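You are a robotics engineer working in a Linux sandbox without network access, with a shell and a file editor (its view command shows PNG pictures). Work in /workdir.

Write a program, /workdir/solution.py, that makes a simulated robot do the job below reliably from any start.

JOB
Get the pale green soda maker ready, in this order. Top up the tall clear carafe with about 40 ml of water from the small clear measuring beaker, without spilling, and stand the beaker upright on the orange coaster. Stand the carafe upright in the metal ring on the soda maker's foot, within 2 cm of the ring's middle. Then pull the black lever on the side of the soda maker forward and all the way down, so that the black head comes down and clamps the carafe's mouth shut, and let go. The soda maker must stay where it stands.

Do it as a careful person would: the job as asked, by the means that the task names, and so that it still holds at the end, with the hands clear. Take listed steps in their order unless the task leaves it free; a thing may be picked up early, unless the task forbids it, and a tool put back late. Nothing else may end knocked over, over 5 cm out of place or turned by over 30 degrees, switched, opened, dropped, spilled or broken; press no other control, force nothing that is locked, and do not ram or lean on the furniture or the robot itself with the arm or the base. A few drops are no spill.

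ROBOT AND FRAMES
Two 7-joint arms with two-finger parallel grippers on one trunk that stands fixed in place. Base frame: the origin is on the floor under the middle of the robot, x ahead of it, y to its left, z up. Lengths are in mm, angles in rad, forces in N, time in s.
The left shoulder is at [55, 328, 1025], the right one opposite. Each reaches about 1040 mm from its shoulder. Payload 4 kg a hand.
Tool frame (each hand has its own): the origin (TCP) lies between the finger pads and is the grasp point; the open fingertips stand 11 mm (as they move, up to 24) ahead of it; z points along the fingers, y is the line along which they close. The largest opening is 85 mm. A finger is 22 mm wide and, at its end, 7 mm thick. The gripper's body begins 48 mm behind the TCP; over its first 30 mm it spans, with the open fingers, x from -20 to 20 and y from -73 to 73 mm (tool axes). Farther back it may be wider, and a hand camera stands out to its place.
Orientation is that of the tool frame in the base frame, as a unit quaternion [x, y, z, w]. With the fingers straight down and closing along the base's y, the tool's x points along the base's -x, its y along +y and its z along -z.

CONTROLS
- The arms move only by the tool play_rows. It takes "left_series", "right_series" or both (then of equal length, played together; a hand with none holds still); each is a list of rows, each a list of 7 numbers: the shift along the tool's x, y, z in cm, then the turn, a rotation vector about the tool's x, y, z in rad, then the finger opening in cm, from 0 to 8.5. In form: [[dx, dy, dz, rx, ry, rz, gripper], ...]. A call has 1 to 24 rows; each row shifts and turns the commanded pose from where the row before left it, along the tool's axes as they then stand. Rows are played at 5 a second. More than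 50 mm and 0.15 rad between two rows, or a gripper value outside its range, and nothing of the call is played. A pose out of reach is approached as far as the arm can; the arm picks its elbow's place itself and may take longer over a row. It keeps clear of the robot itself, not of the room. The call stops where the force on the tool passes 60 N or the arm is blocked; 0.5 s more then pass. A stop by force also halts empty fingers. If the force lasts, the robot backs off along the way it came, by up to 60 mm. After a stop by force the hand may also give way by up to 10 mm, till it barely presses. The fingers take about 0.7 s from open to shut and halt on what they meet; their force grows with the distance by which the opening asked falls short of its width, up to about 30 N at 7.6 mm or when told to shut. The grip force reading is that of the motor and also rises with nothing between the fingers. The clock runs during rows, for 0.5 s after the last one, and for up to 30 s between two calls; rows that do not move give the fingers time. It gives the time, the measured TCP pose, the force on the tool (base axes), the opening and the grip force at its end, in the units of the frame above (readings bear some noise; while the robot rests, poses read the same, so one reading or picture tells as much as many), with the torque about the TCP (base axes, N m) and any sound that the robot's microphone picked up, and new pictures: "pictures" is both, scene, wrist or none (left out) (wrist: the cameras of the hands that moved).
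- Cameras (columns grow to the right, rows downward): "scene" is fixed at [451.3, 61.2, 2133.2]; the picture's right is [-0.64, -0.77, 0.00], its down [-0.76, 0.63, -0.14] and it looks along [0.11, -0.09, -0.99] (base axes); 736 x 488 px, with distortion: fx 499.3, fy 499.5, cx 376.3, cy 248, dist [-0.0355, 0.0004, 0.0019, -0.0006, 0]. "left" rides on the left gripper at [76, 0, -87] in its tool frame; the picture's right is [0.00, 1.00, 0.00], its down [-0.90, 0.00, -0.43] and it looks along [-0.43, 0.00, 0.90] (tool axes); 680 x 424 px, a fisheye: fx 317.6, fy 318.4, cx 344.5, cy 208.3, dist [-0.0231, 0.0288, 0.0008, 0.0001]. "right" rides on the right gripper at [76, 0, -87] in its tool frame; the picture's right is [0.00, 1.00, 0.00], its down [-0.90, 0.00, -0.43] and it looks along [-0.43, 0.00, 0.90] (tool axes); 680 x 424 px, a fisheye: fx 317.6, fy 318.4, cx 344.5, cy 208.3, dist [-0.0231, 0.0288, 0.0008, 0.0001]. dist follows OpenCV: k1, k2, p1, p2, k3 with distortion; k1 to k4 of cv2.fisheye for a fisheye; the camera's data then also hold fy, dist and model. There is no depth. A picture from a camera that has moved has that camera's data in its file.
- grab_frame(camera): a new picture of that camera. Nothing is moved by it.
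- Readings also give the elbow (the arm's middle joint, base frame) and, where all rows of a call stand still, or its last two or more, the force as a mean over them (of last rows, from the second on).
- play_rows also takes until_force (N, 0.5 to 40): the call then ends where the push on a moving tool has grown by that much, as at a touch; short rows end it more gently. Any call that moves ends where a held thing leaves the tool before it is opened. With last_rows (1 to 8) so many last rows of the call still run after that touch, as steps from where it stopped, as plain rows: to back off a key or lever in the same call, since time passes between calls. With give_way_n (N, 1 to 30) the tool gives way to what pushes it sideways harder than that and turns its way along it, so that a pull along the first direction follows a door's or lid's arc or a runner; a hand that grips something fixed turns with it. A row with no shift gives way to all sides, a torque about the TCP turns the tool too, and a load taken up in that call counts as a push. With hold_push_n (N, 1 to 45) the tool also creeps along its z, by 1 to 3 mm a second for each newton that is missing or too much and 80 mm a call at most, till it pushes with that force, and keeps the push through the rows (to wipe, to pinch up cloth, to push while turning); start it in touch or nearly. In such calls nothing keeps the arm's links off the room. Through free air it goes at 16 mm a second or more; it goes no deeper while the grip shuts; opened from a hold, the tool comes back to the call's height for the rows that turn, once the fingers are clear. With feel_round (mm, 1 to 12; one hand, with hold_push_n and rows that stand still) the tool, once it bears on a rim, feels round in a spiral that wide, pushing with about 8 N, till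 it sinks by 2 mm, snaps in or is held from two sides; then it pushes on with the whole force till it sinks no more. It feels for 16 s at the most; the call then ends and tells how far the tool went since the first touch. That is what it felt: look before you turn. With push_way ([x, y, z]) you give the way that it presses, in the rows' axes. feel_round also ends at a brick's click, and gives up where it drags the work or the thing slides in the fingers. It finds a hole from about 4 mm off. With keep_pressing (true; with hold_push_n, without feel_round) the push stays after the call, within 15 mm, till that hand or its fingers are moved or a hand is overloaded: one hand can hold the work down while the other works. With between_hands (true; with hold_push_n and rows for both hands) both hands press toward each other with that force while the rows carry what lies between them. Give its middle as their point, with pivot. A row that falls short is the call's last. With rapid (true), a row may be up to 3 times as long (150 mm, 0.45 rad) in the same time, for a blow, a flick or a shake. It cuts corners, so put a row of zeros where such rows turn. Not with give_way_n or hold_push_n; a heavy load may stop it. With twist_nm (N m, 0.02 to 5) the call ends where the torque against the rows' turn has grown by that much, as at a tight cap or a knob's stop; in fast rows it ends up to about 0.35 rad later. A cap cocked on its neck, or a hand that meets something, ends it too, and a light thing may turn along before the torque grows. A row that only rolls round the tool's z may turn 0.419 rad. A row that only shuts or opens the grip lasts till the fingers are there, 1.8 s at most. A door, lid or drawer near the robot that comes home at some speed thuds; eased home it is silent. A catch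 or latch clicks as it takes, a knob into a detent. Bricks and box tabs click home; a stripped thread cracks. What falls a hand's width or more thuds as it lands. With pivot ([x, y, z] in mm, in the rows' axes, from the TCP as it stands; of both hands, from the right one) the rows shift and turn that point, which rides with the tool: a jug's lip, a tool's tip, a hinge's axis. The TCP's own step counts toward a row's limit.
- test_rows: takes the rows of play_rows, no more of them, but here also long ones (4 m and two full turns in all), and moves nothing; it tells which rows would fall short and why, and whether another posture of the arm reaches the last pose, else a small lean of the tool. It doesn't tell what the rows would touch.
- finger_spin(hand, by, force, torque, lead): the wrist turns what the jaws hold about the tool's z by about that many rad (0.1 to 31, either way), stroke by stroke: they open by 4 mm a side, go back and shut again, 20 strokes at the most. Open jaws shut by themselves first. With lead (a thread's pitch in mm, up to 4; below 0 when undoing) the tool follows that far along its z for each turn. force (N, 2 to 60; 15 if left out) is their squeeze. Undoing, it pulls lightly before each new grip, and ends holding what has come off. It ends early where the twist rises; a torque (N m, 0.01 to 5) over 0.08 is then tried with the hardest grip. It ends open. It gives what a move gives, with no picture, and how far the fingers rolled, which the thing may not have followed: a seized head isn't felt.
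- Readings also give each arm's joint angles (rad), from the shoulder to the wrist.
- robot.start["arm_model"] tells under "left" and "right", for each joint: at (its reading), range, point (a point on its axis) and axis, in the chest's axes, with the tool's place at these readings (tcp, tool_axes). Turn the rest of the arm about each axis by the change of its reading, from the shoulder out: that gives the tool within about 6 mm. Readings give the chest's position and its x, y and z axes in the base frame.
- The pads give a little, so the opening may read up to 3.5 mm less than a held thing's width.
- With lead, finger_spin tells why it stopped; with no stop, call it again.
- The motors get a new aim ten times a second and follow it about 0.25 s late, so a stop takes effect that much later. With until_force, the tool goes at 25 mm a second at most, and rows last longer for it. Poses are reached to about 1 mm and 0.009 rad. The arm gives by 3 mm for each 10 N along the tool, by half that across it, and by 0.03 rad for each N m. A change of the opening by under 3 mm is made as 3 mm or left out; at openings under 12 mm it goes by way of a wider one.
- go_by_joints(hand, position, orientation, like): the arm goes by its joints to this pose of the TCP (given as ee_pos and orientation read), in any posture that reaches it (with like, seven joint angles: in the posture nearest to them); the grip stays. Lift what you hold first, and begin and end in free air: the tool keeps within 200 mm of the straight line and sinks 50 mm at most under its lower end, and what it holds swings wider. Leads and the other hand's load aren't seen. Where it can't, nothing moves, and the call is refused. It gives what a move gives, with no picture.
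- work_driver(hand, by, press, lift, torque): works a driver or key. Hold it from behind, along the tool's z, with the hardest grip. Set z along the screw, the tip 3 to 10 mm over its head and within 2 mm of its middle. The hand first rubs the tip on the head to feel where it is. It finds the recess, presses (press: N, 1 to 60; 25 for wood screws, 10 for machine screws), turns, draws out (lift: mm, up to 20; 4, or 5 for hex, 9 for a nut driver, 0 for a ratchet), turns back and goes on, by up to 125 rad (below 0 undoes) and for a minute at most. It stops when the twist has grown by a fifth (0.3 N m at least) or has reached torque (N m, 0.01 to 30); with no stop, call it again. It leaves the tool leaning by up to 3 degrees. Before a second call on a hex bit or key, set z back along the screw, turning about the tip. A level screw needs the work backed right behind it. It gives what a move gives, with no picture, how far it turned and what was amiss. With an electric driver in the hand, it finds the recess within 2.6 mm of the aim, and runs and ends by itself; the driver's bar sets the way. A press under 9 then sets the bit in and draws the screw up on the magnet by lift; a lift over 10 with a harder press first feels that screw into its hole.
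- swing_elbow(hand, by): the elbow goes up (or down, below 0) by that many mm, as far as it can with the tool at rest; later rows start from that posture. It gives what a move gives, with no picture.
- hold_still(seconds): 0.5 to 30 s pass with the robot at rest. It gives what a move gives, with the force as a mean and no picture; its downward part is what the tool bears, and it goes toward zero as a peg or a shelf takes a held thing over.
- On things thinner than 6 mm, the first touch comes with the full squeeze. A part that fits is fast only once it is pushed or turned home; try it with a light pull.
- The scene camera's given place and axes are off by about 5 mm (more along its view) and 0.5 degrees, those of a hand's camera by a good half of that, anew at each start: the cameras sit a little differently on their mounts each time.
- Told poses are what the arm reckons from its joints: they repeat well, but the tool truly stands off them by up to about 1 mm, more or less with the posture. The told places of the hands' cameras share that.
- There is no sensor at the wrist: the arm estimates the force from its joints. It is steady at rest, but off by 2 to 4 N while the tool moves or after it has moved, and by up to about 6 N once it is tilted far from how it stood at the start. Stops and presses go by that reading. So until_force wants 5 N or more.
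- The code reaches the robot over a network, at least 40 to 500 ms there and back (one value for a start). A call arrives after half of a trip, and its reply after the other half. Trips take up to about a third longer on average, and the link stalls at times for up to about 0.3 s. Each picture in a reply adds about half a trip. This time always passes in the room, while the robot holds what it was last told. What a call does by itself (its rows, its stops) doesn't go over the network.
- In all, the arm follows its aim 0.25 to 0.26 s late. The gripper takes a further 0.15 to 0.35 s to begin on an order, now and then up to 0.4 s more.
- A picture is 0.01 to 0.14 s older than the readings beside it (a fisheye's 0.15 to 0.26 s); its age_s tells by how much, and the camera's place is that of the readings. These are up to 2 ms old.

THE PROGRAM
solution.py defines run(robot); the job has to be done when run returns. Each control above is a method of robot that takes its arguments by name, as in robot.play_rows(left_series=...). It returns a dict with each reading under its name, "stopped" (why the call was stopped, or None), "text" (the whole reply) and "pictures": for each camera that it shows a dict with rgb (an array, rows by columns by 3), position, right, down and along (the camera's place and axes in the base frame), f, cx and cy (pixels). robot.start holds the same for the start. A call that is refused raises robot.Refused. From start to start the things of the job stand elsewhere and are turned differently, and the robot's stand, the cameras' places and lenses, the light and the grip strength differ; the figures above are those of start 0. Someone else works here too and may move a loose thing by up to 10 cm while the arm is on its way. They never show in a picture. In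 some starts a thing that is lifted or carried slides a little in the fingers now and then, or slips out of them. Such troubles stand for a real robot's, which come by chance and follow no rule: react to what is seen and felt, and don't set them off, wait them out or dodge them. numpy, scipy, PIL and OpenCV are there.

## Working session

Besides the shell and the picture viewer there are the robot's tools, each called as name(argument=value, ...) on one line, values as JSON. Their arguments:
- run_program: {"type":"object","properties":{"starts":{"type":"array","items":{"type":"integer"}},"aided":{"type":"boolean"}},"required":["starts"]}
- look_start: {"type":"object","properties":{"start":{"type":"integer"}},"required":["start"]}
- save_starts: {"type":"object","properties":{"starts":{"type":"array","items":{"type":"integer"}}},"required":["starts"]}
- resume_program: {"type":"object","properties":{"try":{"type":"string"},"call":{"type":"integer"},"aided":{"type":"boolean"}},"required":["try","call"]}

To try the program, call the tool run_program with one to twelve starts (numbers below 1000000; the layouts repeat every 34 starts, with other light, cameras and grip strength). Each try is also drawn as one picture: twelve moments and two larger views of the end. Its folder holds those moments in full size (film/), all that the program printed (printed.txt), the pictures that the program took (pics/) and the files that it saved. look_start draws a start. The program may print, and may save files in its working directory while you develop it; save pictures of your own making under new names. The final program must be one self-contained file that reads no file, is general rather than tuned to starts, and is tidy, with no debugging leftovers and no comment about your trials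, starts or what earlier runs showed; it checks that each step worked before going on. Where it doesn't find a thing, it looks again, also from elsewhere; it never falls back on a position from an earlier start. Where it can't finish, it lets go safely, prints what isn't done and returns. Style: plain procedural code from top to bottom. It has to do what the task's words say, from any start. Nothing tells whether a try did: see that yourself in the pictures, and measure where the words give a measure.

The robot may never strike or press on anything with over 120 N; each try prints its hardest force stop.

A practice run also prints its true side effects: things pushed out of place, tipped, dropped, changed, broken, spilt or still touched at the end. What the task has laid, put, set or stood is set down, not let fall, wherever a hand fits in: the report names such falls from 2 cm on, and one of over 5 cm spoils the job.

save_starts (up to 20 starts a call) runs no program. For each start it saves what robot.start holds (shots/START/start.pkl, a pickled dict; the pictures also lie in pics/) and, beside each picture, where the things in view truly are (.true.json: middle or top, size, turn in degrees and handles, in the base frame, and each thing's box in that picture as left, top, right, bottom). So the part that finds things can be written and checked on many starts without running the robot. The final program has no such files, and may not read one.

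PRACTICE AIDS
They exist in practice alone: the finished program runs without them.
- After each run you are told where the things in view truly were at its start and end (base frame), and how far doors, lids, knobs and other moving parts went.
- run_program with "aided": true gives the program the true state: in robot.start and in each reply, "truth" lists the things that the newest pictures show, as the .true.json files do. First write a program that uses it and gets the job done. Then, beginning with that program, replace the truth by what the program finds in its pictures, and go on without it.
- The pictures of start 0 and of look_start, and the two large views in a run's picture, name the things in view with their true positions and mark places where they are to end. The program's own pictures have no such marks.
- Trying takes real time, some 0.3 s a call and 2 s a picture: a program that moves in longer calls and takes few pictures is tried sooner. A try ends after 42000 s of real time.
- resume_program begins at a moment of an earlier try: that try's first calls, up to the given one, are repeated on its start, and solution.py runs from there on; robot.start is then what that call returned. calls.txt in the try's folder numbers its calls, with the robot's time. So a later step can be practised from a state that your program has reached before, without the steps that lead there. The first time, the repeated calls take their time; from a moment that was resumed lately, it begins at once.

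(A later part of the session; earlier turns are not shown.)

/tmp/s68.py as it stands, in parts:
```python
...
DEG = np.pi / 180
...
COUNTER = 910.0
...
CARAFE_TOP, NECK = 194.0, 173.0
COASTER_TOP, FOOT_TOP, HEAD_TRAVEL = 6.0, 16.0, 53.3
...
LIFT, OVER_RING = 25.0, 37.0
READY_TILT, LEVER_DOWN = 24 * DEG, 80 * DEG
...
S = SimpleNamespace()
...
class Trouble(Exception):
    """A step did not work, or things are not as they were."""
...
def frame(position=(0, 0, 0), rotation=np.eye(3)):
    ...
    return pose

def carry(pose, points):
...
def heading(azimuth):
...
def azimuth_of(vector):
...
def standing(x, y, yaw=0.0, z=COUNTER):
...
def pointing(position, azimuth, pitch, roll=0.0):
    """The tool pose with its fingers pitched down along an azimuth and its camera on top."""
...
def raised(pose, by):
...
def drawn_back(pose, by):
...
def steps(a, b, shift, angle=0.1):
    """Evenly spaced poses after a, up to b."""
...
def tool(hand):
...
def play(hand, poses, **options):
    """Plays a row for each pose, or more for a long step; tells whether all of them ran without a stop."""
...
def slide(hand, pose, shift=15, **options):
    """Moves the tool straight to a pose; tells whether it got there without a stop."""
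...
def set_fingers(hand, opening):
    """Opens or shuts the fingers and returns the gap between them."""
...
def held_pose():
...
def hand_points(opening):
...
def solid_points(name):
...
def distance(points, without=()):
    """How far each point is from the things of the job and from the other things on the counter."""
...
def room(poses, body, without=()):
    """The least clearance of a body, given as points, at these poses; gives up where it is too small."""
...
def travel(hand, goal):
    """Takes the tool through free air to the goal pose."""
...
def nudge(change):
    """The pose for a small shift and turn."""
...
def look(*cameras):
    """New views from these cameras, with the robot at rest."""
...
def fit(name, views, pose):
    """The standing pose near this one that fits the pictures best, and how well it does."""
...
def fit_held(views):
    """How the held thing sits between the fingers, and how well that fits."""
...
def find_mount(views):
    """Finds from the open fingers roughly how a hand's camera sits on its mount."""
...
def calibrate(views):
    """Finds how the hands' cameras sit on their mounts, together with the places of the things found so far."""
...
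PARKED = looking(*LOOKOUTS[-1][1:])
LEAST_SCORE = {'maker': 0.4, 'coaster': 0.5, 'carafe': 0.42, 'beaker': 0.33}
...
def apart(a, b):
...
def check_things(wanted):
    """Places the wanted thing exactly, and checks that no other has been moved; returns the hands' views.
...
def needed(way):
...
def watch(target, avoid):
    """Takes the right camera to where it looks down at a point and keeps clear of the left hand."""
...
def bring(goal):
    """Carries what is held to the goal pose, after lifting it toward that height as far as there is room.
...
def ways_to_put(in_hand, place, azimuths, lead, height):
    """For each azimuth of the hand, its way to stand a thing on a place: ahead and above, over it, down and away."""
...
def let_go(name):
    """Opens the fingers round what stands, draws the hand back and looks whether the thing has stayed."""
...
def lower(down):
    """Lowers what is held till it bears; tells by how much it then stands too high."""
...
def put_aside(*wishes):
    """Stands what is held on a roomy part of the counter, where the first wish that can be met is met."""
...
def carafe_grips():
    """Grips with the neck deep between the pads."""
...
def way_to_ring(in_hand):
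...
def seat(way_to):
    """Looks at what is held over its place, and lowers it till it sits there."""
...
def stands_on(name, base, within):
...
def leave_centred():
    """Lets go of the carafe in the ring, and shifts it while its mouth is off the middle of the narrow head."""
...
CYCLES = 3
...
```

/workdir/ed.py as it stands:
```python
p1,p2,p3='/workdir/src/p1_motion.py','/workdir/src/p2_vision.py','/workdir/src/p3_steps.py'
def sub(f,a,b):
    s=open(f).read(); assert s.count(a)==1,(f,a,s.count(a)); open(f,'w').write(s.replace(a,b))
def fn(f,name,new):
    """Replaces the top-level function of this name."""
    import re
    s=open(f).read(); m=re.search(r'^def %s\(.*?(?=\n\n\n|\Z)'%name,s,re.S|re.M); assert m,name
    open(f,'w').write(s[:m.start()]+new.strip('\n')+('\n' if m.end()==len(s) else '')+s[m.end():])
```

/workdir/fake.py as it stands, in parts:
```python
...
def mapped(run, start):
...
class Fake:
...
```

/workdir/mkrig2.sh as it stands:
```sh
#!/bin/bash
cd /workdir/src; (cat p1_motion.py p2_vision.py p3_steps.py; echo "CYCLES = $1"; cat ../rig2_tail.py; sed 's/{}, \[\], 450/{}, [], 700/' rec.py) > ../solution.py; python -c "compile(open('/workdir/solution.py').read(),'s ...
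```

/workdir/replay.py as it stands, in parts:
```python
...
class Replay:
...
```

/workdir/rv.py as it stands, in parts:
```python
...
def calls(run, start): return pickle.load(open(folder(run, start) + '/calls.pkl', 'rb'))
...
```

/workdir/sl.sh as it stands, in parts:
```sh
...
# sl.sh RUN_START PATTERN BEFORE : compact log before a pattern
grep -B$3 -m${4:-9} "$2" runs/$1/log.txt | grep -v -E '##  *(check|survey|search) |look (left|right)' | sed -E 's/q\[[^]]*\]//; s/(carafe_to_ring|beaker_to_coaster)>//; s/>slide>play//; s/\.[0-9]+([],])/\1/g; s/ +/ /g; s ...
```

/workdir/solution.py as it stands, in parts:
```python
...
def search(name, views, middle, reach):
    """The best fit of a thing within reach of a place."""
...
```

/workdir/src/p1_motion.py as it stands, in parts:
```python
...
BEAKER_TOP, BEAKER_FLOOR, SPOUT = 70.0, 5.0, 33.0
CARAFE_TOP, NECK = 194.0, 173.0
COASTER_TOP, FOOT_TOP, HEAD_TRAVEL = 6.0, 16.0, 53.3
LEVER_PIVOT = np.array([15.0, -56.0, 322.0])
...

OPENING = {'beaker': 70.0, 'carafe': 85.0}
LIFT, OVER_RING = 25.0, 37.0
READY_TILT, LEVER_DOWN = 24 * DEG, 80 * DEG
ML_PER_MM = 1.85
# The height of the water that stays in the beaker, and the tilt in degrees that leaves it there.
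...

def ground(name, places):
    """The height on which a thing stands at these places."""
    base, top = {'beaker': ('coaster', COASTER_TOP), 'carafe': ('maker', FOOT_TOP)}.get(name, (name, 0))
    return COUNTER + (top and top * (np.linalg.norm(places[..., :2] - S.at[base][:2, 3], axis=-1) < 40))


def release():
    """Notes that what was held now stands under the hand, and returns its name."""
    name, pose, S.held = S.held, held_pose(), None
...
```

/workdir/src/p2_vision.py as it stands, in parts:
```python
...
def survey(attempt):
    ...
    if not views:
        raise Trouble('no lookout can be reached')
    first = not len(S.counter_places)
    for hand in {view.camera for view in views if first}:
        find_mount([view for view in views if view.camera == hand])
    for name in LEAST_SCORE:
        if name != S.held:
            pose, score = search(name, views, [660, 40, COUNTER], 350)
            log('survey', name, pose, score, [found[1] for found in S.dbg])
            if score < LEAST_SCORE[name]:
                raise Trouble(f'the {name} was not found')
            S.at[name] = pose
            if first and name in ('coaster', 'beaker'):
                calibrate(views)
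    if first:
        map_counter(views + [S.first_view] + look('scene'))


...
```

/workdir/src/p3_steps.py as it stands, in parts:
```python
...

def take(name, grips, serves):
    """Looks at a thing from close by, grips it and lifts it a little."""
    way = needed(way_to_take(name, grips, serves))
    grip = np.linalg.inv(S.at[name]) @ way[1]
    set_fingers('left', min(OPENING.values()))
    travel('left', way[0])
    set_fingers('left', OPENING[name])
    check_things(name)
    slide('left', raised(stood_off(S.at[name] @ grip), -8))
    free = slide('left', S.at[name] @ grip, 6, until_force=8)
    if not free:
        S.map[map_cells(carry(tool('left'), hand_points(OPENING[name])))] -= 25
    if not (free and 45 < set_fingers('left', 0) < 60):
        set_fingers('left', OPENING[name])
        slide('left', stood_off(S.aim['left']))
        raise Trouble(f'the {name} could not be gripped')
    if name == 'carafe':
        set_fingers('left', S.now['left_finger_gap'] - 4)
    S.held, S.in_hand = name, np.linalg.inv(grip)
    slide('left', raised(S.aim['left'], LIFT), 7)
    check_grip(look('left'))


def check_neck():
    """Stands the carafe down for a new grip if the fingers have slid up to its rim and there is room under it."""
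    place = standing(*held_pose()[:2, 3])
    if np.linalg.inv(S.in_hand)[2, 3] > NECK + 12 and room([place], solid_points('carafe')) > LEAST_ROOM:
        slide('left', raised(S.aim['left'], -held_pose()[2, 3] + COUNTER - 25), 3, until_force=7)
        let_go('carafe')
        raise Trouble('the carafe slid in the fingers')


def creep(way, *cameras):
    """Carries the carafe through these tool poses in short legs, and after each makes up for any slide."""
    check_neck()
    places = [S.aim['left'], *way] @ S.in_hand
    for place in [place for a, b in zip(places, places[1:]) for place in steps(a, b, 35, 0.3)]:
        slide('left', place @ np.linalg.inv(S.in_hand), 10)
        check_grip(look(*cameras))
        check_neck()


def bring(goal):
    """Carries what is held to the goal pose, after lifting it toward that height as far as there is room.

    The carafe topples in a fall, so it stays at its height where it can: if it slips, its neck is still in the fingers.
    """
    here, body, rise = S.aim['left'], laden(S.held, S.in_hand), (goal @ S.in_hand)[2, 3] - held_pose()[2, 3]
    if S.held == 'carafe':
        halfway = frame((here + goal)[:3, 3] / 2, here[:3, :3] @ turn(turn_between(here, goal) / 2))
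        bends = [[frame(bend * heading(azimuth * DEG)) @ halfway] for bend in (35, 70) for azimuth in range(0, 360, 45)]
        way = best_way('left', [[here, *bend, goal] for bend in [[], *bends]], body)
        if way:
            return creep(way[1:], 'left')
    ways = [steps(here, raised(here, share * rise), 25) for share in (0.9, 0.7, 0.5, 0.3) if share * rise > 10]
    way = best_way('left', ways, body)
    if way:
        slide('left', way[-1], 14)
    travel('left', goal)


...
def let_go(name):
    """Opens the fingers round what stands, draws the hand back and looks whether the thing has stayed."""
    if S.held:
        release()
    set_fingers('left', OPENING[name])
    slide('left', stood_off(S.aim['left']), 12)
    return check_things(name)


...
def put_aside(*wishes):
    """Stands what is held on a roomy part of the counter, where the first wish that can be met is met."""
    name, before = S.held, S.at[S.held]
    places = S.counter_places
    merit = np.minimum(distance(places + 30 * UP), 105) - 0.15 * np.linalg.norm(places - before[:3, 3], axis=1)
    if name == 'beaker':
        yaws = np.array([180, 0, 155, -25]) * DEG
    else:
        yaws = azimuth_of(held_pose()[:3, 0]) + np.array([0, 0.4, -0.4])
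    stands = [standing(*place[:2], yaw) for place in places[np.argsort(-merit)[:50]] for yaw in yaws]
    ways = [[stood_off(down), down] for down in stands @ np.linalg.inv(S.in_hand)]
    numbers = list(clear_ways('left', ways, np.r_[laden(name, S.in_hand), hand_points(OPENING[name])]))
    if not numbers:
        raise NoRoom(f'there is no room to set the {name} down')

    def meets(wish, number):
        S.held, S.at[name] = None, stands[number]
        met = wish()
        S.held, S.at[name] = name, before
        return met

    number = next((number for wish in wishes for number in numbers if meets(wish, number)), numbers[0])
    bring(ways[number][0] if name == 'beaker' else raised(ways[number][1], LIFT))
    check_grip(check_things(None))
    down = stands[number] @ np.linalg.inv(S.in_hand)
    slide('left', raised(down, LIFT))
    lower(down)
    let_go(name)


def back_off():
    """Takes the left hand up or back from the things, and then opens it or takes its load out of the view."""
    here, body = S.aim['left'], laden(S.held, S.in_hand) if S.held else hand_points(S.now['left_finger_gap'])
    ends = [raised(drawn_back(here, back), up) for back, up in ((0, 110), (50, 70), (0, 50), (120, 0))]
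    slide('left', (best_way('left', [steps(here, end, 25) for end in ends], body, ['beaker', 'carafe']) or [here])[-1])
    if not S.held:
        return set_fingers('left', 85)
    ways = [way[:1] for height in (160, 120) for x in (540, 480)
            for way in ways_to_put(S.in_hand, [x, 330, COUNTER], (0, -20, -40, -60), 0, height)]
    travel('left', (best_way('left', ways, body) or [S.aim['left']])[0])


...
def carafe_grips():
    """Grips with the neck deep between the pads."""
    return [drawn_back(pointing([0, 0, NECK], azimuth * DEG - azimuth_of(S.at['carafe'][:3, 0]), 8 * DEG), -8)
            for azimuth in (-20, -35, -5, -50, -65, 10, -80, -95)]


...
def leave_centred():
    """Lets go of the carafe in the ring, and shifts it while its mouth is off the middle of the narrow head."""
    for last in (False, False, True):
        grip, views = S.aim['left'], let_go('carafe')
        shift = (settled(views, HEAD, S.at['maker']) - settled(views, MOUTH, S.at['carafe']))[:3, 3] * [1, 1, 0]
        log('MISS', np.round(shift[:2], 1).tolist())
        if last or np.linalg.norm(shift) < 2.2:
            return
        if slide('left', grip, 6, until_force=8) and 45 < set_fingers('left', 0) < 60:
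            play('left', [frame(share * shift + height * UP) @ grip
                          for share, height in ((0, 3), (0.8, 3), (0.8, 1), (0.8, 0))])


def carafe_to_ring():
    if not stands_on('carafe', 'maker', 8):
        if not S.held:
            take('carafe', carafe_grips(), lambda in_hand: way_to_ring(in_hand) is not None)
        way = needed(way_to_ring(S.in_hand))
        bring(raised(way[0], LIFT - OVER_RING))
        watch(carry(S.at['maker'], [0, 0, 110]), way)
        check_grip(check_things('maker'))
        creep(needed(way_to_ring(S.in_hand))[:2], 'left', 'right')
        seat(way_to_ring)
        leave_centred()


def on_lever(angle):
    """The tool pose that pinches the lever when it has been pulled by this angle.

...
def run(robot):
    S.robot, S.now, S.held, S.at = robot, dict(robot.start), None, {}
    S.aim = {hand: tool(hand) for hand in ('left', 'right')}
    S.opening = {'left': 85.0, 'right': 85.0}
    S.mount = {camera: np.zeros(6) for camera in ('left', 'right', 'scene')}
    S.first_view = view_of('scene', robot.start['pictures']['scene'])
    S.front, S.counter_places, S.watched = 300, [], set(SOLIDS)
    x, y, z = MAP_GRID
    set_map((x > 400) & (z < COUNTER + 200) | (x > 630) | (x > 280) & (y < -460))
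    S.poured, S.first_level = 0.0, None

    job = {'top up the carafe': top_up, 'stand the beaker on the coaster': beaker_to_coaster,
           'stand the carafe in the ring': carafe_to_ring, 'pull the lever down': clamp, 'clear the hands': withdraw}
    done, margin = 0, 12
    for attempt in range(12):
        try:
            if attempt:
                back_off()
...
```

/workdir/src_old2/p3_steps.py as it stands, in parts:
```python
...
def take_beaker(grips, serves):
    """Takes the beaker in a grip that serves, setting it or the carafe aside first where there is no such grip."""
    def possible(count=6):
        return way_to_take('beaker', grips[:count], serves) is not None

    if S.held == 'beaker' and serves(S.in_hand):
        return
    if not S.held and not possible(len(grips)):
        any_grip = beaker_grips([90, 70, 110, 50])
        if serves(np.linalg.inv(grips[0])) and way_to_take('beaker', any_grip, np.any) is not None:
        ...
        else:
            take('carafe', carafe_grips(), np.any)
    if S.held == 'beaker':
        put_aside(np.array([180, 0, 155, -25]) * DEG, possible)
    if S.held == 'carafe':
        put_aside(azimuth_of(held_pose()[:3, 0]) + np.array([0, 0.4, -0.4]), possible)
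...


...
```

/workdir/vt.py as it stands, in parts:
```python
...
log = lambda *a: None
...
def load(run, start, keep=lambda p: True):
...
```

```bash
cd /workdir && cat fake.py && cat replay.py && ls runs | tail -30
```

```text
"""Kinematic stand-in for the robot with maps from recorded surveys. fake.py RUN_START[:LAYOUT] ..."""
import vt, json, traceback, builtins
from vt import *
G = vars(vt)
def layout(n):
    T = {}
    for c in ('scene', 'left', 'right'):
        for t in json.load(open(f'/workdir/shots/{n}/pics/000_{c}.true.json'))['things']: T.setdefault(t['name'], t)
    if 'soda maker stand' not in T:
        p = T['soda maker clamp lever']['pivot']; T['soda maker stand'] = dict(name='soda maker stand', top=[p[0] - 15, p[1] + 50, 926], yaw=-90)
    return {name: true_pose(T, name) for name in NAMES}
MAPS = {}
def mapped(run, start):
    if (run, start) not in MAPS:
        V = surveyed(run, start); map_counter(V); MAPS[run, start] = S.map.copy(), S.counter_places.copy(), S.front, dict(S.at)
    return MAPS[run, start]
class Fake:
    class Refused(Exception): pass
    def __init__(s, n):
        s.start = pickle.load(open(f'/workdir/shots/{n % 34}/start.pkl', 'rb'))
        s.q = {h: np.array(s.start[h + '_joint angles']) for h in ('left', 'right')}; s.gap = {'left': 85, 'right': 85}; s.hops = 0; s.notes = []; s.lever = 0; s.level = 38; s.path = []
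    def reply(s, stopped=None):
        r = dict(stopped=stopped, text='', time=0)
        for h in s.q:
            p = forward(h, s.q[h])[0]
            r.update({h + '_ee_pos': p[:3, 3], h + '_orientation': Rotation.from_matrix(p[:3, :3]).as_quat(), h + '_joint angles': s.q[h], h + '_finger_gap': s.gap[h], h + '_grasp_force': 20})
        return r
    def go_by_joints(s, hand, position, like, orientation):
        for q in np.linspace(s.q[hand], like, 12): s.audit(hand, q)
        s.q[hand] = np.array(like); s.hops += 1; return s.reply()
    def audit(s, hand, q):
        body = laden(S.held, S.in_hand) if hand == 'left' and S.held else hand_points(s.gap[hand])
        P = np.r_[carry(forward(hand, q)[0], body), arm_points(hand, q)[:18]]; D = true_gap(P, s.stand); D[:, -18:] -= 50
        k, j = np.unravel_index(D.argmin(), D.shape); d = D[k, j]
        what = '%s %s %s %s map%.0f' % (hand[0], 'arm' if j >= len(body) else np.round(body[j]).astype(int).tolist(), 'pitcher handle dish blender berries pasta die fridge cabinet'.split()[k], np.round(P[j] - [*s.stand, 0]).astype(int).tolist(), distance(P[j:j + 1])[0] - 50 * (j >= len(body)))
        s.path.append((d, what, [f.name for f in traceback.extract_stack() if f.name in G and f.name not in ('run', 'hop', 'play')]))
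    def hold_still(s, seconds):
        return s.reply()
    def play_rows(s, left_series=None, right_series=None, until_force=None):
        h = 'left' if left_series else 'right'; p = forward(h, s.q[h])[0]
        if len(left_series or []) >= 20 and 'pour' in [f.name for f in traceback.extract_stack()]: s.level -= 21
        if h == 'right' and until_force == 13: s.lever = 85 * DEG; return s.reply('touch')
        for row in (left_series or right_series)[:7 if until_force and S.held else 99]:
            assert np.linalg.norm(row[:3]) <= 5 and np.linalg.norm(row[3:6]) <= 0.15, row
            p = p @ frame(np.array(row[:3]) * 10, turn(row[3:6])); q = posture(h, p, s.q[h])
            if q is None: s.notes.append('SHORT ' + traceback.extract_stack()[-4].name); return s.reply('short')
            if abs(q - s.q[h]).max() > 0.3: s.notes.append('jump %.2f ' % abs(q - s.q[h]).max() + traceback.extract_stack()[-4].name)
            s.q[h] = q; s.gap[h] = max(row[6] * 10, 50 if h == 'left' else 13); s.audit(h, q)
        return s.reply('touch' if until_force and S.held else None)
def true_gap(P, stand):
    x, y, z = (P - [*stand, 0]).T
    def cyl(a, b, r, top): return np.hypot((np.hypot(x - a, y - b) - r).clip(0), (z - top).clip(0))
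    def box(x0, x1, y0, y1, z0, z1): return np.linalg.norm([np.maximum(x0 - x, x - x1).clip(0), np.maximum(y0 - y, y - y1).clip(0), np.maximum(z0 - z, z - z1).clip(0)], axis=0)
    return np.array([cyl(-185, -110, 45, 1035), box(-191, -179, -70, -25, 940, 1028), cyl(-140, 380, 85, 962), cyl(55, -310, 85, 1295), cyl(-175, -310, 75, 950),
                   box(-52, 300, 277, 490, 0, 1197), box(-88, 0, 345, 415, 1000, 1070), box(-400, 400, -900, -455, 0, 3000), box(30, 400, -900, 900, 1425, 3000)])
def attempt(run_, start, n=None, at=None):
    m, places, front, at0 = mapped(run_, start); r = Fake(start if n is None else n)
    at = at or (dict(at0) if n is None else layout(n)); dy = int(round((at['maker'][1, 3] - at0['maker'][1, 3]) / 10)); dx = int(round((at['maker'][0, 3] - at0['maker'][0, 3]) / 10))
    m = np.concatenate([m[:25], ndimage.shift(m, (dx, dy, 0), order=0, mode='nearest')[25:]]); r.stand = at['maker'][:2, 3].copy()
    def survey(attempt):
        if attempt: raise SystemExit
        for hand, eye, target in LOOKOUTS: travel(hand, looking(eye, target))
        S.at, S.map, S.counter_places, S.front, S.beaker_sightings = dict(at), m.copy(), places + [dx * 10, dy * 10, 0], front + dx * 10, []
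    def check_grip(views):
        g = np.linalg.inv(S.in_hand); r.notes.append('%s az%.0f p%.0f' % (S.held[0], azimuth_of(g[:3, 0] + g[:3, 2]) / DEG, np.arcsin(-g[2, 2].clip(-1, 1)) / DEG))
    def printer(*a):
        if a[0].startswith('Looking'):
            r.notes.append('!!! %s @%s' % (a[1], '>'.join(f.name for f in traceback.extract_tb(sys.exc_info()[2])))); raise SystemExit
    G.update(survey=survey, check_grip=check_grip, print=printer, look=lambda *c: [None] * len(c), check_things=lambda w: [None] * 2, lever_angle=lambda v: r.lever,
             water_level=lambda v: r.level, settled=lambda v, p, pose: pose, view_of=lambda *a: None)
    if 'creep0' not in G: G['creep0'], G['travel0'] = G['creep'], G['travel']
    def creep(way, *c):
        if len(c) == 1: r.notes.append('LOW%d' % len(way))
        return G['creep0'](way, *c)
    def travel_(hand, goal):
        if hand == 'left' and S.held == 'carafe': r.notes.append('HIGH')
        return G['travel0'](hand, goal)
    G.update(creep=creep, travel=travel_)
    t = time.time()
    try: run(r)
    except SystemExit: pass
    G['view_of'] = view_of
    d = min(r.path)
    return '%.0fs %d hops, least %.0f %s %s: %s' % (time.time() - t, r.hops, d[0], d[1], '>'.join(d[2][:3]), ' | '.join(dict.fromkeys(r.notes)))
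if __name__ == '__main__':
    for a in sys.argv[1:]:
        builtins.print(a, attempt(*map(int, a.replace(':', '_').split('_'))), flush=True)
"""Replays a recorded try through the present sources. replay.py RUN START [stub|dev]"""
import sys, os, traceback, numpy as np, rv
def source(kind):
    text = ''.join(open('/workdir/src/' + f).read() for f in ('p1_motion.py', 'stub.py' if kind == 'stub' else 'p2_vision.py', 'p3_steps.py'))
    name = '/tmp/sol_%s.py' % kind; open(name, 'w').write(text); G = {'log': print}
    exec(compile(text, name, 'exec'), G); return G
class End(BaseException): pass
class Replay:
    class Refused(Exception): pass
    def __init__(s, run, start):
        s.calls, s.pics, s.k = rv.calls(run, start), rv.pictures(run, start), 0
        s.start = s.reply(0)
    def reply(s, k):
        return dict(s.calls[k]['reply'], pictures={p['cam']: rv.rgb(p) for p in s.pics if p['n'] == k})
    def __getattr__(s, method):
        def call(**args):
            s.k += 1
            if s.k >= len(s.calls) or s.calls[s.k]['method'] != method:
                s.next = method, args; raise End()
            return s.reply(s.k)
        return call
if __name__ == '__main__':
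    G = source(sys.argv[3] if len(sys.argv) > 3 else 'dev'); r = Replay(int(sys.argv[1]), int(sys.argv[2]))
    if len(sys.argv) > 4: G['log'] = lambda *a: None
    try: G['run'](r)
    except End:
        print('ended at', r.k, [f.name for f in traceback.extract_tb(sys.exc_info()[2])])
        m, a = r.next
        if 'like' in a: print(m, a['hand'], np.round(a['position']), np.round(a['like'], 2), 'from', G['tool'](a['hand'])[:3, 3], G['joints'](a['hand']))
031_start56
032_start56
033_start59
033_start61
033_start62
033_start63
033_start65
033_start66
033_start68
033_start69
034_start68
035_start42
035_start44
035_start51
035_start56
035_start62
035_start68
036_start37
036_start51
036_start56
036_start62
036_start68
037_start51
037_start56
037_start62
037_start68
038_start51
038_start56
038_start62
038_start68
```

```bash
cd /workdir && cp -r src src_038 && python - <<'E'
from ed import *
sub(p1,"CARAFE_TOP, NECK = 194.0, 173.0\nCOASTER_TOP, FOOT_TOP, HEAD_TRAVEL = 6.0, 16.0, 53.3","CARAFE_TOP, NECK = 194.0, 176.0\nCOASTER_TOP, FOOT_TOP, RING_TOP, HEAD_TRAVEL = 6.0, 16.0, 25.0, 53.3")
sub(p1,"OPENING = {'beaker': 70.0, 'carafe': 85.0}\nLIFT, OVER_RING = 25.0, 37.0\nREADY_TILT, LEVER_DOWN = 24 * DEG, 80 * DEG",
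 "OPENING = {'beaker': 70.0, 'carafe': 85.0}\nCLOSING = {'beaker': 0.0, 'carafe': 47.0}\nLIFT, OVER_RING = 25.0, 37.0\nNECK_PITCH, READY_TILT, LEVER_DOWN = 8 * DEG, 24 * DEG, 80 * DEG")
fn(p1,'ground','''
def ground(name, places):
    """The height on which a thing stands at these places; the carafe may have come to rest on top of the ring."""
    if name not in ('beaker', 'carafe'):
        return COUNTER
    away = np.linalg.norm(places[..., :2] - S.at['coaster' if name == 'beaker' else 'maker'][:2, 3], axis=-1)
    return COUNTER + (COASTER_TOP * (away < 40) if name == 'beaker' else np.where(away < 15, FOOT_TOP, RING_TOP * (away < 55)))
''')
sub(p1,'''    return COUNTER + (COASTER_TOP * (away < 40) if name == 'beaker' else np.where(away < 15, FOOT_TOP, RING_TOP * (away < 55)))''',
'''    if name == 'beaker':
        return COUNTER + COASTER_TOP * (away < 40)
    return COUNTER + np.where(away < 15, FOOT_TOP, RING_TOP * (away < 55))''')

sub(p2,'''            log('survey', name, pose, score, [found[1] for found in S.dbg])
''','''            if name in S.at:
                pose, score = max((pose, score), fit(name, views, S.at[name]), key=lambda found: found[1])
            log('survey', name, pose, score, [found[1] for found in S.dbg])
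''')
fn(p2,'check_grip','''
def check_grip(views):
    """Finds how the held thing now sits between the fingers, and whether the carafe is still held well."""
    in_hand, score = fit_held(views)
    log('held', S.held, in_hand, score, [])
    if score > 0.25:
        S.in_hand = in_hand
    _, _, slope, height = np.linalg.inv(S.in_hand)[2]
    if S.held == 'carafe' and (height > NECK + 14 or abs(np.arcsin(-slope) - NECK_PITCH) > 6 * DEG):
        raise Trouble('the carafe slid in the fingers')
''')

sub(p3,'''def take(name, grips, serves):''','''def close_on(name):
    """Shuts the left fingers and tells whether they hold the thing."""
    return 45 < set_fingers('left', CLOSING[name]) < 62 and S.now['left_grasp_force'] > 5


def take(name, grips, serves):''')
sub(p3,"if not (free and 45 < set_fingers('left', 0) < 60):","if not (free and close_on(name)):")
sub(p3,"""    if name == 'carafe':
        set_fingers('left', S.now['left_finger_gap'] - 4)
""","")
s=open(p3).read(); a=s.index('def check_neck'); b=s.index('def creep'); open(p3,'w').write(s[:a]+s[b:])
fn(p3,'creep','''
def creep(way, *cameras):
    """Carries the carafe through these tool poses in short legs, and after each makes up for any slide."""
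    places = [S.aim['left'], *way] @ S.in_hand
    for place in [place for a, b in zip(places, places[1:]) for place in steps(a, b, 35, 0.3)]:
        slide('left', place @ np.linalg.inv(S.in_hand), 10)
        check_grip(look(*cameras))
''')
sub(p3,"""    The carafe topples in a fall, so it stays at its height where it can: if it slips, its neck is still in the fingers.
""","""    The tall carafe would topple in a fall, so it is kept low over the counter where there is room for that.
""")
sub(p3,'''def back_off():
    """Takes the left hand up or back from the things, and then opens it or takes its load out of the view."""
''','''def stand_down():
    """Stands the carafe down where it is, or as little back from there as gives it level ground."""
    pose, back = held_pose(), -heading(azimuth_of(tool('left')[:3, 2]))
    places = [standing(*(pose[:3, 3] + by * back)[:2], azimuth_of(pose[:3, 0])) for by in range(0, 180, 20)]
    first = np.argmax([apart(place, S.at['maker']) < 6 or room([place], solid_points('carafe')) > 0 for place in places])
    down = places[first] @ np.linalg.inv(S.in_hand)
    if first:
        height = max(pose[2, 3] - COUNTER, OVER_RING)
        play('left', [raised(S.aim['left'], COUNTER + height - pose[2, 3]), raised(down, height)])
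    slide('left', raised(down, -14), 3, until_force=7)
    let_go('carafe')


def back_off():
    """Takes the left hand up or back from the things, and then opens it or takes the beaker out of the view."""
    if S.held == 'carafe':
        stand_down()
''')
sub(p3,"""        play('left', [raised(S.aim['left'], COUNTER + height - pose[2, 3]), raised(down, height)])
""","""        slide('left', raised(S.aim['left'], COUNTER + height - pose[2, 3]), 6)
        slide('left', raised(down, height), 10)
""")
sub(p3,"""    first = np.argmax([apart(place, S.at['maker']) < 6 or room([place], solid_points('carafe')) > 0 for place in places])
    down = places[first] @ np.linalg.inv(S.in_hand)
    if first:
""","""    level = [apart(place, S.at['maker']) < 6 or room([place], solid_points('carafe')) > 0 for place in places]
    down = places[np.argmax(level)] @ np.linalg.inv(S.in_hand)
    if not level[0]:
""")
sub(p3,"azimuth_of(S.at['carafe'][:3, 0]), 8 * DEG), -8)","azimuth_of(S.at['carafe'][:3, 0]), NECK_PITCH), -8)")
sub(p3,"until_force=8) and 45 < set_fingers('left', 0) < 60:\n            play('left', [frame(share","until_force=8) and close_on('carafe'):\n            play('left', [frame(share")
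fn(p3,'carafe_to_ring','''
def carafe_to_ring():
    if not (S.seated and stands_on('carafe', 'maker', 8)):
        take('carafe', carafe_grips(), lambda in_hand: way_to_ring(in_hand) is not None)
        way, near = needed(way_to_ring(S.in_hand)), apart(S.at['carafe'], S.at['maker']) < 80
        if not near:
            bring(raised(way[0], LIFT - OVER_RING))
        watch(carry(S.at['maker'], [0, 0, 110]), way)
        check_grip(check_things('maker'))
        ahead, over = needed(way_to_ring(S.in_hand))[:2]
        creep([over] if near else [ahead, over], 'left', 'right')
        seat(way_to_ring)
        S.seated = True
        leave_centred()
''')
sub(p3,"S.poured, S.first_level = 0.0, None","S.poured, S.first_level, S.seated = 0.0, None, False")
sub(p3,"""        if S.held:
            put_aside()
        back_off()""","""        if S.held == 'beaker':
            put_aside()
        back_off()""")
E
export OMP_NUM_THREADS=1 OPENBLAS_NUM_THREADS=1; cat > t_pitch.py <<'E'
from fake import *
m, places, front, at0 = mapped(18, 35)
r=Fake(35); S.robot=r; S.now=dict(r.start); S.at=dict(at0); S.map=m; S.held='carafe'
for depth in (8,5):
  for dh in (0,7,14):
    out=[]
    for pitch in (0,2,5,8,11,14,16):
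        g=drawn_back(pointing([0,0,NECK+dh],0,pitch*DEG),-depth); ih=np.linalg.inv(g)
        ways=ways_to_put(ih,carry(S.at['maker'],[0,0,16]),(-35,-25,-45,-15,-5),125,21)
        out.append('%d:%.0f%s'%(pitch,max(min(distance(carry(p,hand_points(85)),['carafe']).min() for p in w) for w in ways),'' if way_to_ring(ih) is not None else 'X'))
    print(depth,dh,out)
E
python t_pitch.py; cat layouts.txt
```

```text
8 0 ['0:12', '2:12', '5:12', '8:12', '11:11', '14:8', '16:4X']
8 7 ['0:12', '2:12', '5:12', '8:12', '11:11', '14:8', '16:4X']
8 14 ['0:12', '2:12', '5:9', '8:7', '11:5X', '14:2X', '16:1X']
5 0 ['0:13', '2:13', '5:13', '8:13', '11:12', '14:11', '16:7']
5 7 ['0:13', '2:13', '5:13', '8:13', '11:12', '14:9', '16:7']
5 14 ['0:13', '2:13', '5:11', '8:9', '11:7', '14:5X', '16:3X']
13_0:0
13_9:1
13_12:2
13_1:3
13_1:4
13_18:5
13_0:6
13_9:7
10_4:8
13_1:9
13_9:10
13_12:11
13_1:12
13_9:13
13_12:14
13_0:15
13_1:16
13_12:17
13_0:18
13_1:19
10_4:20
13_1:21
13_9:22
10_4:23
13_0:24
13_9:25
13_18:26
13_1:27
13_9:28
10_4:29
13_1:30
13_9:31
13_12:32
13_9:33
```

```bash
cd /workdir && export OMP_NUM_THREADS=1 OPENBLAS_NUM_THREADS=1; cat > t_56.py <<'E'
import replay, traceback, sys, numpy as np, re
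text=open('/workdir/runs/038_start56/solution.py').read().split('# ---------------------------------------------------------------- recorder')[0]
new=open('src/p1_motion.py').read(); g=re.search(r'^def ground\(.*?(?=\n\n\n)',new,re.S|re.M).group(0)
text+='\nRING_TOP=25.0\n'+g+'\n'
open('/tmp/s56.py','w').write(text)
G={'log':lambda *a:None}; exec(compile(text,'/tmp/s56.py','exec'),G); S=G['S']
R=replay.Replay(38,56); search=G['search']
def s2(name,views,middle,reach):
    p,s=search(name,views,middle,reach)
    if reach==350 and name in S.at and R.k>100:
        for n in G['LEAST_SCORE']:
            a=search(n,views,middle,reach); b=G['fit'](n,views,S.at[n])
            print(R.k,n,np.round(a[0][:3,3]),round(a[1],2),'refit',np.round(b[0][:3,3]),round(b[1],2))
        print([ (t['name'],t.get('centre'),t.get('tilt')) for c in R.calls[R.k-3:R.k+1] for t in c['reply'].get('truth') or [] if 'carafe' in t['name']])
        raise SystemExit
    return p,s
G['search']=s2
G['run'](R)
E
time python t_56.py
```

```text
Looking again, because the carafe slipped out of the fingersTraceback (most recent call last):
  File "/workdir/t_56.py", line 18, in <module>
    G['run'](R)
    ~~~~~~~~^^^
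  File "/tmp/s56.py", line 1305, in run
    survey(attempt)
    ~~~~~~^^^^^^^^^
  File "/tmp/s56.py", line 821, in survey
    hop(hand, q)
    ~~~^^^^^^^^^
  File "/tmp/s56.py", line 393, in hop
    reply = note(S.robot.go_by_joints(hand=hand, position=pose[:3, 3].tolist(), like=q.tolist(),
                 ~~~~~~~~~~~~~~~~~~~~^^^^^^^^^^^^^^^^^^^^^^^^^^^^^^^^^^^^^^^^^^^^^^^^^^^^^^^^^^^
                                      orientation=Rotation.from_matrix(pose[:3, :3]).as_quat().tolist()))
                                      ^^^^^^^^^^^^^^^^^^^^^^^^^^^^^^^^^^^^^^^^^^^^^^^^^^^^^^^^^^^^^^^^^^
  File "/workdir/replay.py", line 19, in call
    s.next = method, args; raise End()
                           ^^^^^^^^^^^
replay.End

real	0m58.342s
user	0m58.239s
sys	0m0.308s
```

```bash
cd /workdir && cat vt.py | head -70; cat rv.py | head -30; grep -n -E 'TROUBLE|survey>look|## survey' runs/038_start56/log.txt | cut -c1-150 | sed -n '10,36p'
```

```text
"""Helpers for offline vision tests."""
import rv, numpy as np, cv2, time, glob, sys
from mont import mont
from types import SimpleNamespace
_text = ''.join(open('/workdir/src/' + f).read() for f in ('p1_motion.py', 'p2_vision.py', 'p3_steps.py'))
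open('/tmp/sol_vt.py', 'w').write(_text)
exec(compile(_text, '/tmp/sol_vt.py', 'exec'))
S.L = 20; S.dbg = None
log = lambda *a: None
S.front = 300
NAMES = {'beaker': 'small measuring beaker', 'carafe': 'soda carafe', 'coaster': 'cork coaster', 'maker': 'soda maker stand'}
AIDED = [(9, 2), (9, 5), (9, 8)] + [(10, s) for s in (0, 3, 4, 7, 12, 14, 16, 18, 23, 24)]
def true_pose(T, name):
    t = T[NAMES[name]]
    if name == 'maker': return standing(*t['top'][:2], (t['yaw'] + 90) * DEG)
    yaw = t['yaw'] * DEG * (name == 'beaker'); c = np.array(t['centre']) + 19.5 * heading(yaw) * (name == 'beaker')
    return standing(c[0], c[1], yaw, t['foot_top_z'][0])
def load(run, start, keep=lambda p: True):
    C = rv.calls(run, start); S.robot = SimpleNamespace(start=C[0]['reply']); S.now = {}; T = {}; out = []
    S.mount = {c: np.zeros(6) for c in ('left', 'right', 'scene')}; S.held = None
    P = rv.pictures(run, start)
    for c in C:
        S.now.update(c['reply']); T.update({t['name']: t for t in c['reply'].get('truth') or []})
        for p in P:
            if p['n'] == c['n'] and keep(p):
                v = view_of(p['cam'], rv.rgb(p)); v.n, v.stack, v.call, v.T, v.left = c['n'], c['stack'], c, dict(T), tool('left')
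                v.truth = {n: true_pose(T, n) for n in NAMES if NAMES[n] in T}; out.append(v)
    return out
def draw(view, parts, centre=None, half=(110, 80), s=2, g=0.7, mask=False, text=''):
    im = (255 * (view.rgb[..., ::-1] / 255.) ** g).astype(np.uint8)
    if mask: im[~view.clear] = im[~view.clear] // 2 + np.uint8([80, 0, 0])
    if centre is None: o = np.zeros(2)
    else:
        u = np.rint(project(view, np.array(centre, float))); o = u - half; im = cv2.getRectSubPix(im, (2 * half[0] + 1, 2 * half[1] + 1), tuple(u))
    im = cv2.resize(im, None, fx=s, fy=s, interpolation=cv2.INTER_CUBIC)
    for k, (pieces, pose) in enumerate(parts):
        for u in trace(view, pieces, pose)[0]:
            cv2.circle(im, tuple(np.rint(((u - o + .5) * s - .5) * 8).astype(int).tolist()), 6, [(0, 255, 0), (255, 0, 255), (255, 255, 0)][k % 3], -1, cv2.LINE_AA, 3)
    return rv.label(im, '%s %s' % (view.n, text))
def off(a, b): return np.round([*(a[:2, 3] - b[:2, 3]), (azimuth_of(a[:3, 0]) - azimuth_of(b[:3, 0]) + np.pi) % (2 * np.pi) / DEG - 180], 1).tolist()
def calibrate_true(V, names=NAMES):
    def scene(c):
        out = []
        for v in V:
            v.pose = v.told @ nudge(c[:6] if v.camera == 'left' else c[6:])
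            out += [(v, outline(n), v.truth[n]) for n in names]
        return out
    c = settle(scene, [3, 3, 3, .005, .005, .005] * 2); scene(c); S.mount['left'], S.mount['right'] = c[:6], c[6:]
    return c
def rectv(v,pose,ex,ey,o,xr,yr,s=5,edges=False):
    xs=np.arange(xr[0],xr[1],1/s); ys=np.arange(yr[1],yr[0],-1/s)
    P=carry(pose,np.array(o,float)+xs[None,:,None]*np.array(ex)+ys[:,None,None]*np.array(ey))
    return sample(np.linalg.norm(v.edges,axis=2).astype(np.float32) if edges else v.rgb[...,::-1].copy(),project(v,P))
def grid(im,xr,yr,s=5):
    im=np.ascontiguousarray(im.clip(0,255).astype(np.uint8))
    if im.ndim==2: im=cv2.cvtColor(im,cv2.COLOR_GRAY2BGR)
    for x in range(xr[0],xr[1],10):
        cv2.putText(im,str(x),((x-xr[0])*s-8,im.shape[0]-4),0,0.35,(0,255,255),1)
        for y in range(yr[0],yr[1],10): cv2.circle(im,((x-xr[0])*s,(yr[1]-y)*s),1,(0,255,255),-1)
    for y in range(yr[0],yr[1],10): cv2.putText(im,str(y),(0,(yr[1]-y)*s+4),0,0.35,(0,255,255),1)
    return im
def prepared(run, start, keep):
    V=load(run,start,lambda p:p['cam']!='scene' and ('survey' in p['stack'] or keep(p))); H=[v for v in V if 'survey' in v.stack]; T=H[-1].truth or [c['at'] for c in rv.calls(run,start) if len(c['at'])==4][0]
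    for cam in('left','right'): find_mount([v for v in H if v.camera==cam])
    S.at={n:T[n] for n in NAMES}; calibrate(H)
    for v in V: v.pose=v.told@nudge(S.mount[v.camera])
    return H,[v for v in V if 'survey' not in v.stack]
import os, pickle
def surveyed(run, start):
    """Views of the first survey, calibrated, with S.at set (cached)."""
"""Loads recorded runs."""
import sys, pickle, glob, cv2, numpy as np
from mont import mont
def folder(run, start): return f'/workdir/runs/{run:03d}_start{start}'
def calls(run, start): return pickle.load(open(folder(run, start) + '/calls.pkl', 'rb'))
def pictures(run, start):
    out = []; files = {cam: sorted(glob.glob(folder(run, start) + '/pics/*_%s.png' % cam), key=lambda f: int(f.split('/')[-1].split('_')[0])) for cam in ('left', 'right', 'scene')}
    for c in calls(run, start):
        for cam, p in c['pics'].items():
            p = dict(p, cam=cam, n=c['n'], stack=c['stack'], call=c, file=files[cam].pop(0))
            out.append(p)
    return out
def rgb(p):
    p['rgb'] = np.ascontiguousarray(cv2.imread(p['file'])[..., ::-1]); return p
def bgr(p, g=1.0):
    im = cv2.imread(p['file'])
    return im if g == 1 else (255 * (im / 255.) ** g).astype(np.uint8)
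def label(im, text): cv2.putText(im, text, (5, 15), 0, 0.5, (0, 255, 255), 1); return im
if __name__ == '__main__':
    run, start, cols = map(int, sys.argv[1:4]); P = {p['n']: p for p in pictures(run, start)}
    mont([label(bgr(P[int(n)]), n + ' ' + '>'.join(P[int(n)]['stack'])) for n in sys.argv[4:]], cols, 'v/a.png')
25:   ## survey carafe [524, 127, 910] score 0.70 err [0.5, -0.0, 0.0] yaw 0  0.70 0.35 0.27 0.23
26:   ## survey beaker [571, 221, 910] score 0.42 err [0.1, 0.7, 0.0] yaw -1  0.42 0.27 0.25 0.22
27:30 t-1.0 survey>look scene
203:   ## TROUBLE the carafe slipped out of the fingers
209:188 t-1.0 survey>look left
211:191 t-1.0 survey>look left
214:195 t-1.0 survey>look left
216:198 t-1.0 survey>look left
222:205 t-1.0 survey>look right
224:208 t-1.0 survey>look right
227:212 t-1.0 survey>look right
228:   ## survey maker [733, -7, 910] score 0.34 err [-22.2, 3.0, 0.0] yaw -3  0.34 0.26 0.18 0.14
229:   ## TROUBLE the maker was not found
234:218 t-1.0 survey>look left
236:221 t-1.0 survey>look left
242:228 t-1.0 survey>look left
244:231 t-1.0 survey>look left
247:235 t-1.0 survey>look right
249:238 t-1.0 survey>look right
253:243 t-1.0 survey>look right
254:   ## survey maker [729, 2, 910] score 0.31 err [-26.2, 12.0, 0.0] yaw -9  0.31 0.23 0.22 0.18
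255:   ## TROUBLE the maker was not found
260:249 t-1.0 survey>look left
262:252 t-1.0 survey>look left
267:258 t-1.0 survey>look left
269:261 t-1.0 survey>look left
273:266 t-1.0 survey>look right
```

```bash
cd /workdir && export OMP_NUM_THREADS=1 OPENBLAS_NUM_THREADS=1; cat > t_56.py <<'E'
from vt import *
V=load(38,56,lambda p:p['cam']!='scene' and 'survey' in p['stack'] and p['n']<245)
H=[v for v in V if v.n<40]; T=[c['at'] for c in rv.calls(38,56) if len(c['at'])==4][0]
for cam in('left','right'): find_mount([v for v in H if v.camera==cam])
S.at=dict(T); calibrate(H)
for v in V: v.pose=v.told@nudge(S.mount[v.camera])
for lo,hi in ((180,215),(215,245)):
    W=[v for v in V if lo<v.n<hi]
    t=W[-1].T['soda carafe']; print(t['centre'],t.get('tilt'),t['foot_top_z'],T['maker'][:2,3])
    for n in LEAST_SCORE:
        a=search(n,W,[660,40,COUNTER],350); b=fit(n,W,S.at[n]); print(n,np.round(a[0][:3,3]),round(a[1],2),'refit',np.round(b[0][:3,3]),round(b[1],2))
E
time python t_56.py
```

```text
[723.0, 7.0, 1033.0] 0 [936.0, 1130.0] [754.54868848  -9.77197438]
maker [736.  -7. 910.] 0.38 refit [754. -10. 910.] 0.74
coaster [832. 174. 910.] 1.48 refit [833. 174. 910.] 1.48
carafe [724.   7. 935.] 0.76 refit [519. 124. 910.] 0.02
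beaker [570. 221. 910.] 0.59 refit [570. 221. 910.] 0.59
[723.0, 7.0, 1033.0] 0 [936.0, 1130.0] [754.54868848  -9.77197438]
maker [729.   2. 910.] 0.31 refit [754.  -9. 910.] 0.74
coaster [832. 174. 910.] 1.38 refit [832. 174. 910.] 1.38
carafe [724.   7. 935.] 0.74 refit [525. 123. 910.] 0.03
beaker [570. 221. 910.] 0.55 refit [570. 221. 910.] 0.55
real	0m39.700s
user	0m39.419s
sys	0m0.186s
```

```bash
cd /workdir && export OMP_NUM_THREADS=1 OPENBLAS_NUM_THREADS=1; timeout 570 python fake.py $(cat layouts.txt) 2>&1 | sed -E 's/\[[^]]*\]//g' | awk '{printf "%s %s least %s %s%s%s\n",$1,$2,$6,($0~/HIGH/?"HIGH ":""),($0~/!!!/?substr($0,index($0,"!!!"),120):""),($0~/SHORT|jump|Error/?" ODD":"")}' | paste - - - | cut -c1-200
```

```text
13_0:0 14s least 23 	13_9:1 11s least 35 	13_12:2 9s least 20 
13_1:3 12s least 25  ODD	13_1:4 10s least 17  ODD	13_18:5 15s least 29 
13_0:6 20s least 27 	13_9:7 12s least 8  ODD	10_4:8 9s least 35  ODD
13_1:9 10s least 15 	13_9:10 14s least 15 	13_12:11 15s least 18 
13_1:12 10s least 19 	13_9:13 9s least 33 	13_12:14 12s least 18 
13_0:15 12s least 29 	13_1:16 13s least 5  ODD	13_12:17 13s least 20 
13_0:18 12s least 15  ODD	13_1:19 8s least 12  ODD	10_4:20 9s least 37  ODD
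13_1:21 12s least 13  ODD	13_9:22 11s least 19 	10_4:23 21s least 28  ODD
13_0:24 13s least 23 	13_9:25 8s least 40 	13_18:26 12s least 22 
13_1:27 13s least 18 	13_9:28 14s least 24  ODD	10_4:29 11s least 18  ODD
13_1:30 18s least 23 	13_9:31 9s least 34 	13_12:32 11s least 12 
13_9:33 9s least 13  ODD		
```

```bash
cd /workdir && export OMP_NUM_THREADS=1 OPENBLAS_NUM_THREADS=1; python fake.py 13_1:3 13_9:7 10_4:8 13_1:16 13_0:18 2>&1 | cut -c1-330
```

```text
13_1:3 12s 63 hops, least 25 l [-159, 37, 28] handle [-192, 0, 949] map23 carafe_to_ring>take>slide: b az180 p90 | b az180 p44 | c az-20 p8 | LOW1 | jump 0.31 run | jump 0.35 run | jump 0.34 clamp | jump 0.33 clamp
13_9:7 12s 61 hops, least 8 l [11, -47, 19] dish [-165, 290, 943] map9 top_up>take_beaker>take: b az28 p78 | jump 0.34 top_up | jump 0.30 top_up | b az-28 p66 | c az-5 p8 | LOW1
10_4:8 8s 57 hops, least 35 l [17, -68, -21] dish [-212, 293, 983] map21 top_up>take_beaker>take: b az180 p78 | b az180 p56 | c az-20 p8 | LOW1 | jump 0.31 clamp
13_1:16 11s 73 hops, least 10 l [-6, -68, -21] dish [-213, 321, 965] map9 beaker_to_coaster>take_beaker>take: b az-40 p90 | b az-166 p32 | c az-20 p8 | LOW1 | jump 0.54 run | jump 0.34 clamp | jump 0.32 clamp
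13_0:18 12s 66 hops, least 15 l [-6, -68, -21] dish [-198, 301, 970] map9 beaker_to_coaster>take_beaker>take: b az-140 p90 | b az166 p44 | jump 0.35 bring | c az10 p8 | LOW1
```

```bash
cd /workdir && cat > rig2_tail.py <<'E'


HOME, COUNT = [], [0]


def top_up():
    pass


def beaker_to_coaster():
    HOME.append(S.at['carafe'])
    while COUNT[0] < CYCLES:
        if not S.seated:
            carafe_to_ring()
        COUNT[0] += 1
        S.seated = False
        take('carafe', carafe_grips(), lambda in_hand: way_to_ring(in_hand) is not None)
        back = needed(way_to_ring(S.in_hand))[0]
        creep([back, raised(back, LIFT - OVER_RING)], 'left', 'right')
        travel('right', PARKED)
        place = standing(*HOME[0][:2, 3], azimuth_of(held_pose()[:3, 0]))
        bring(raised(place @ np.linalg.inv(S.in_hand), LIFT))
        lower(place @ np.linalg.inv(S.in_hand))
        let_go('carafe')
E
./mkrig2.sh 2
```

```text
(no output)
```

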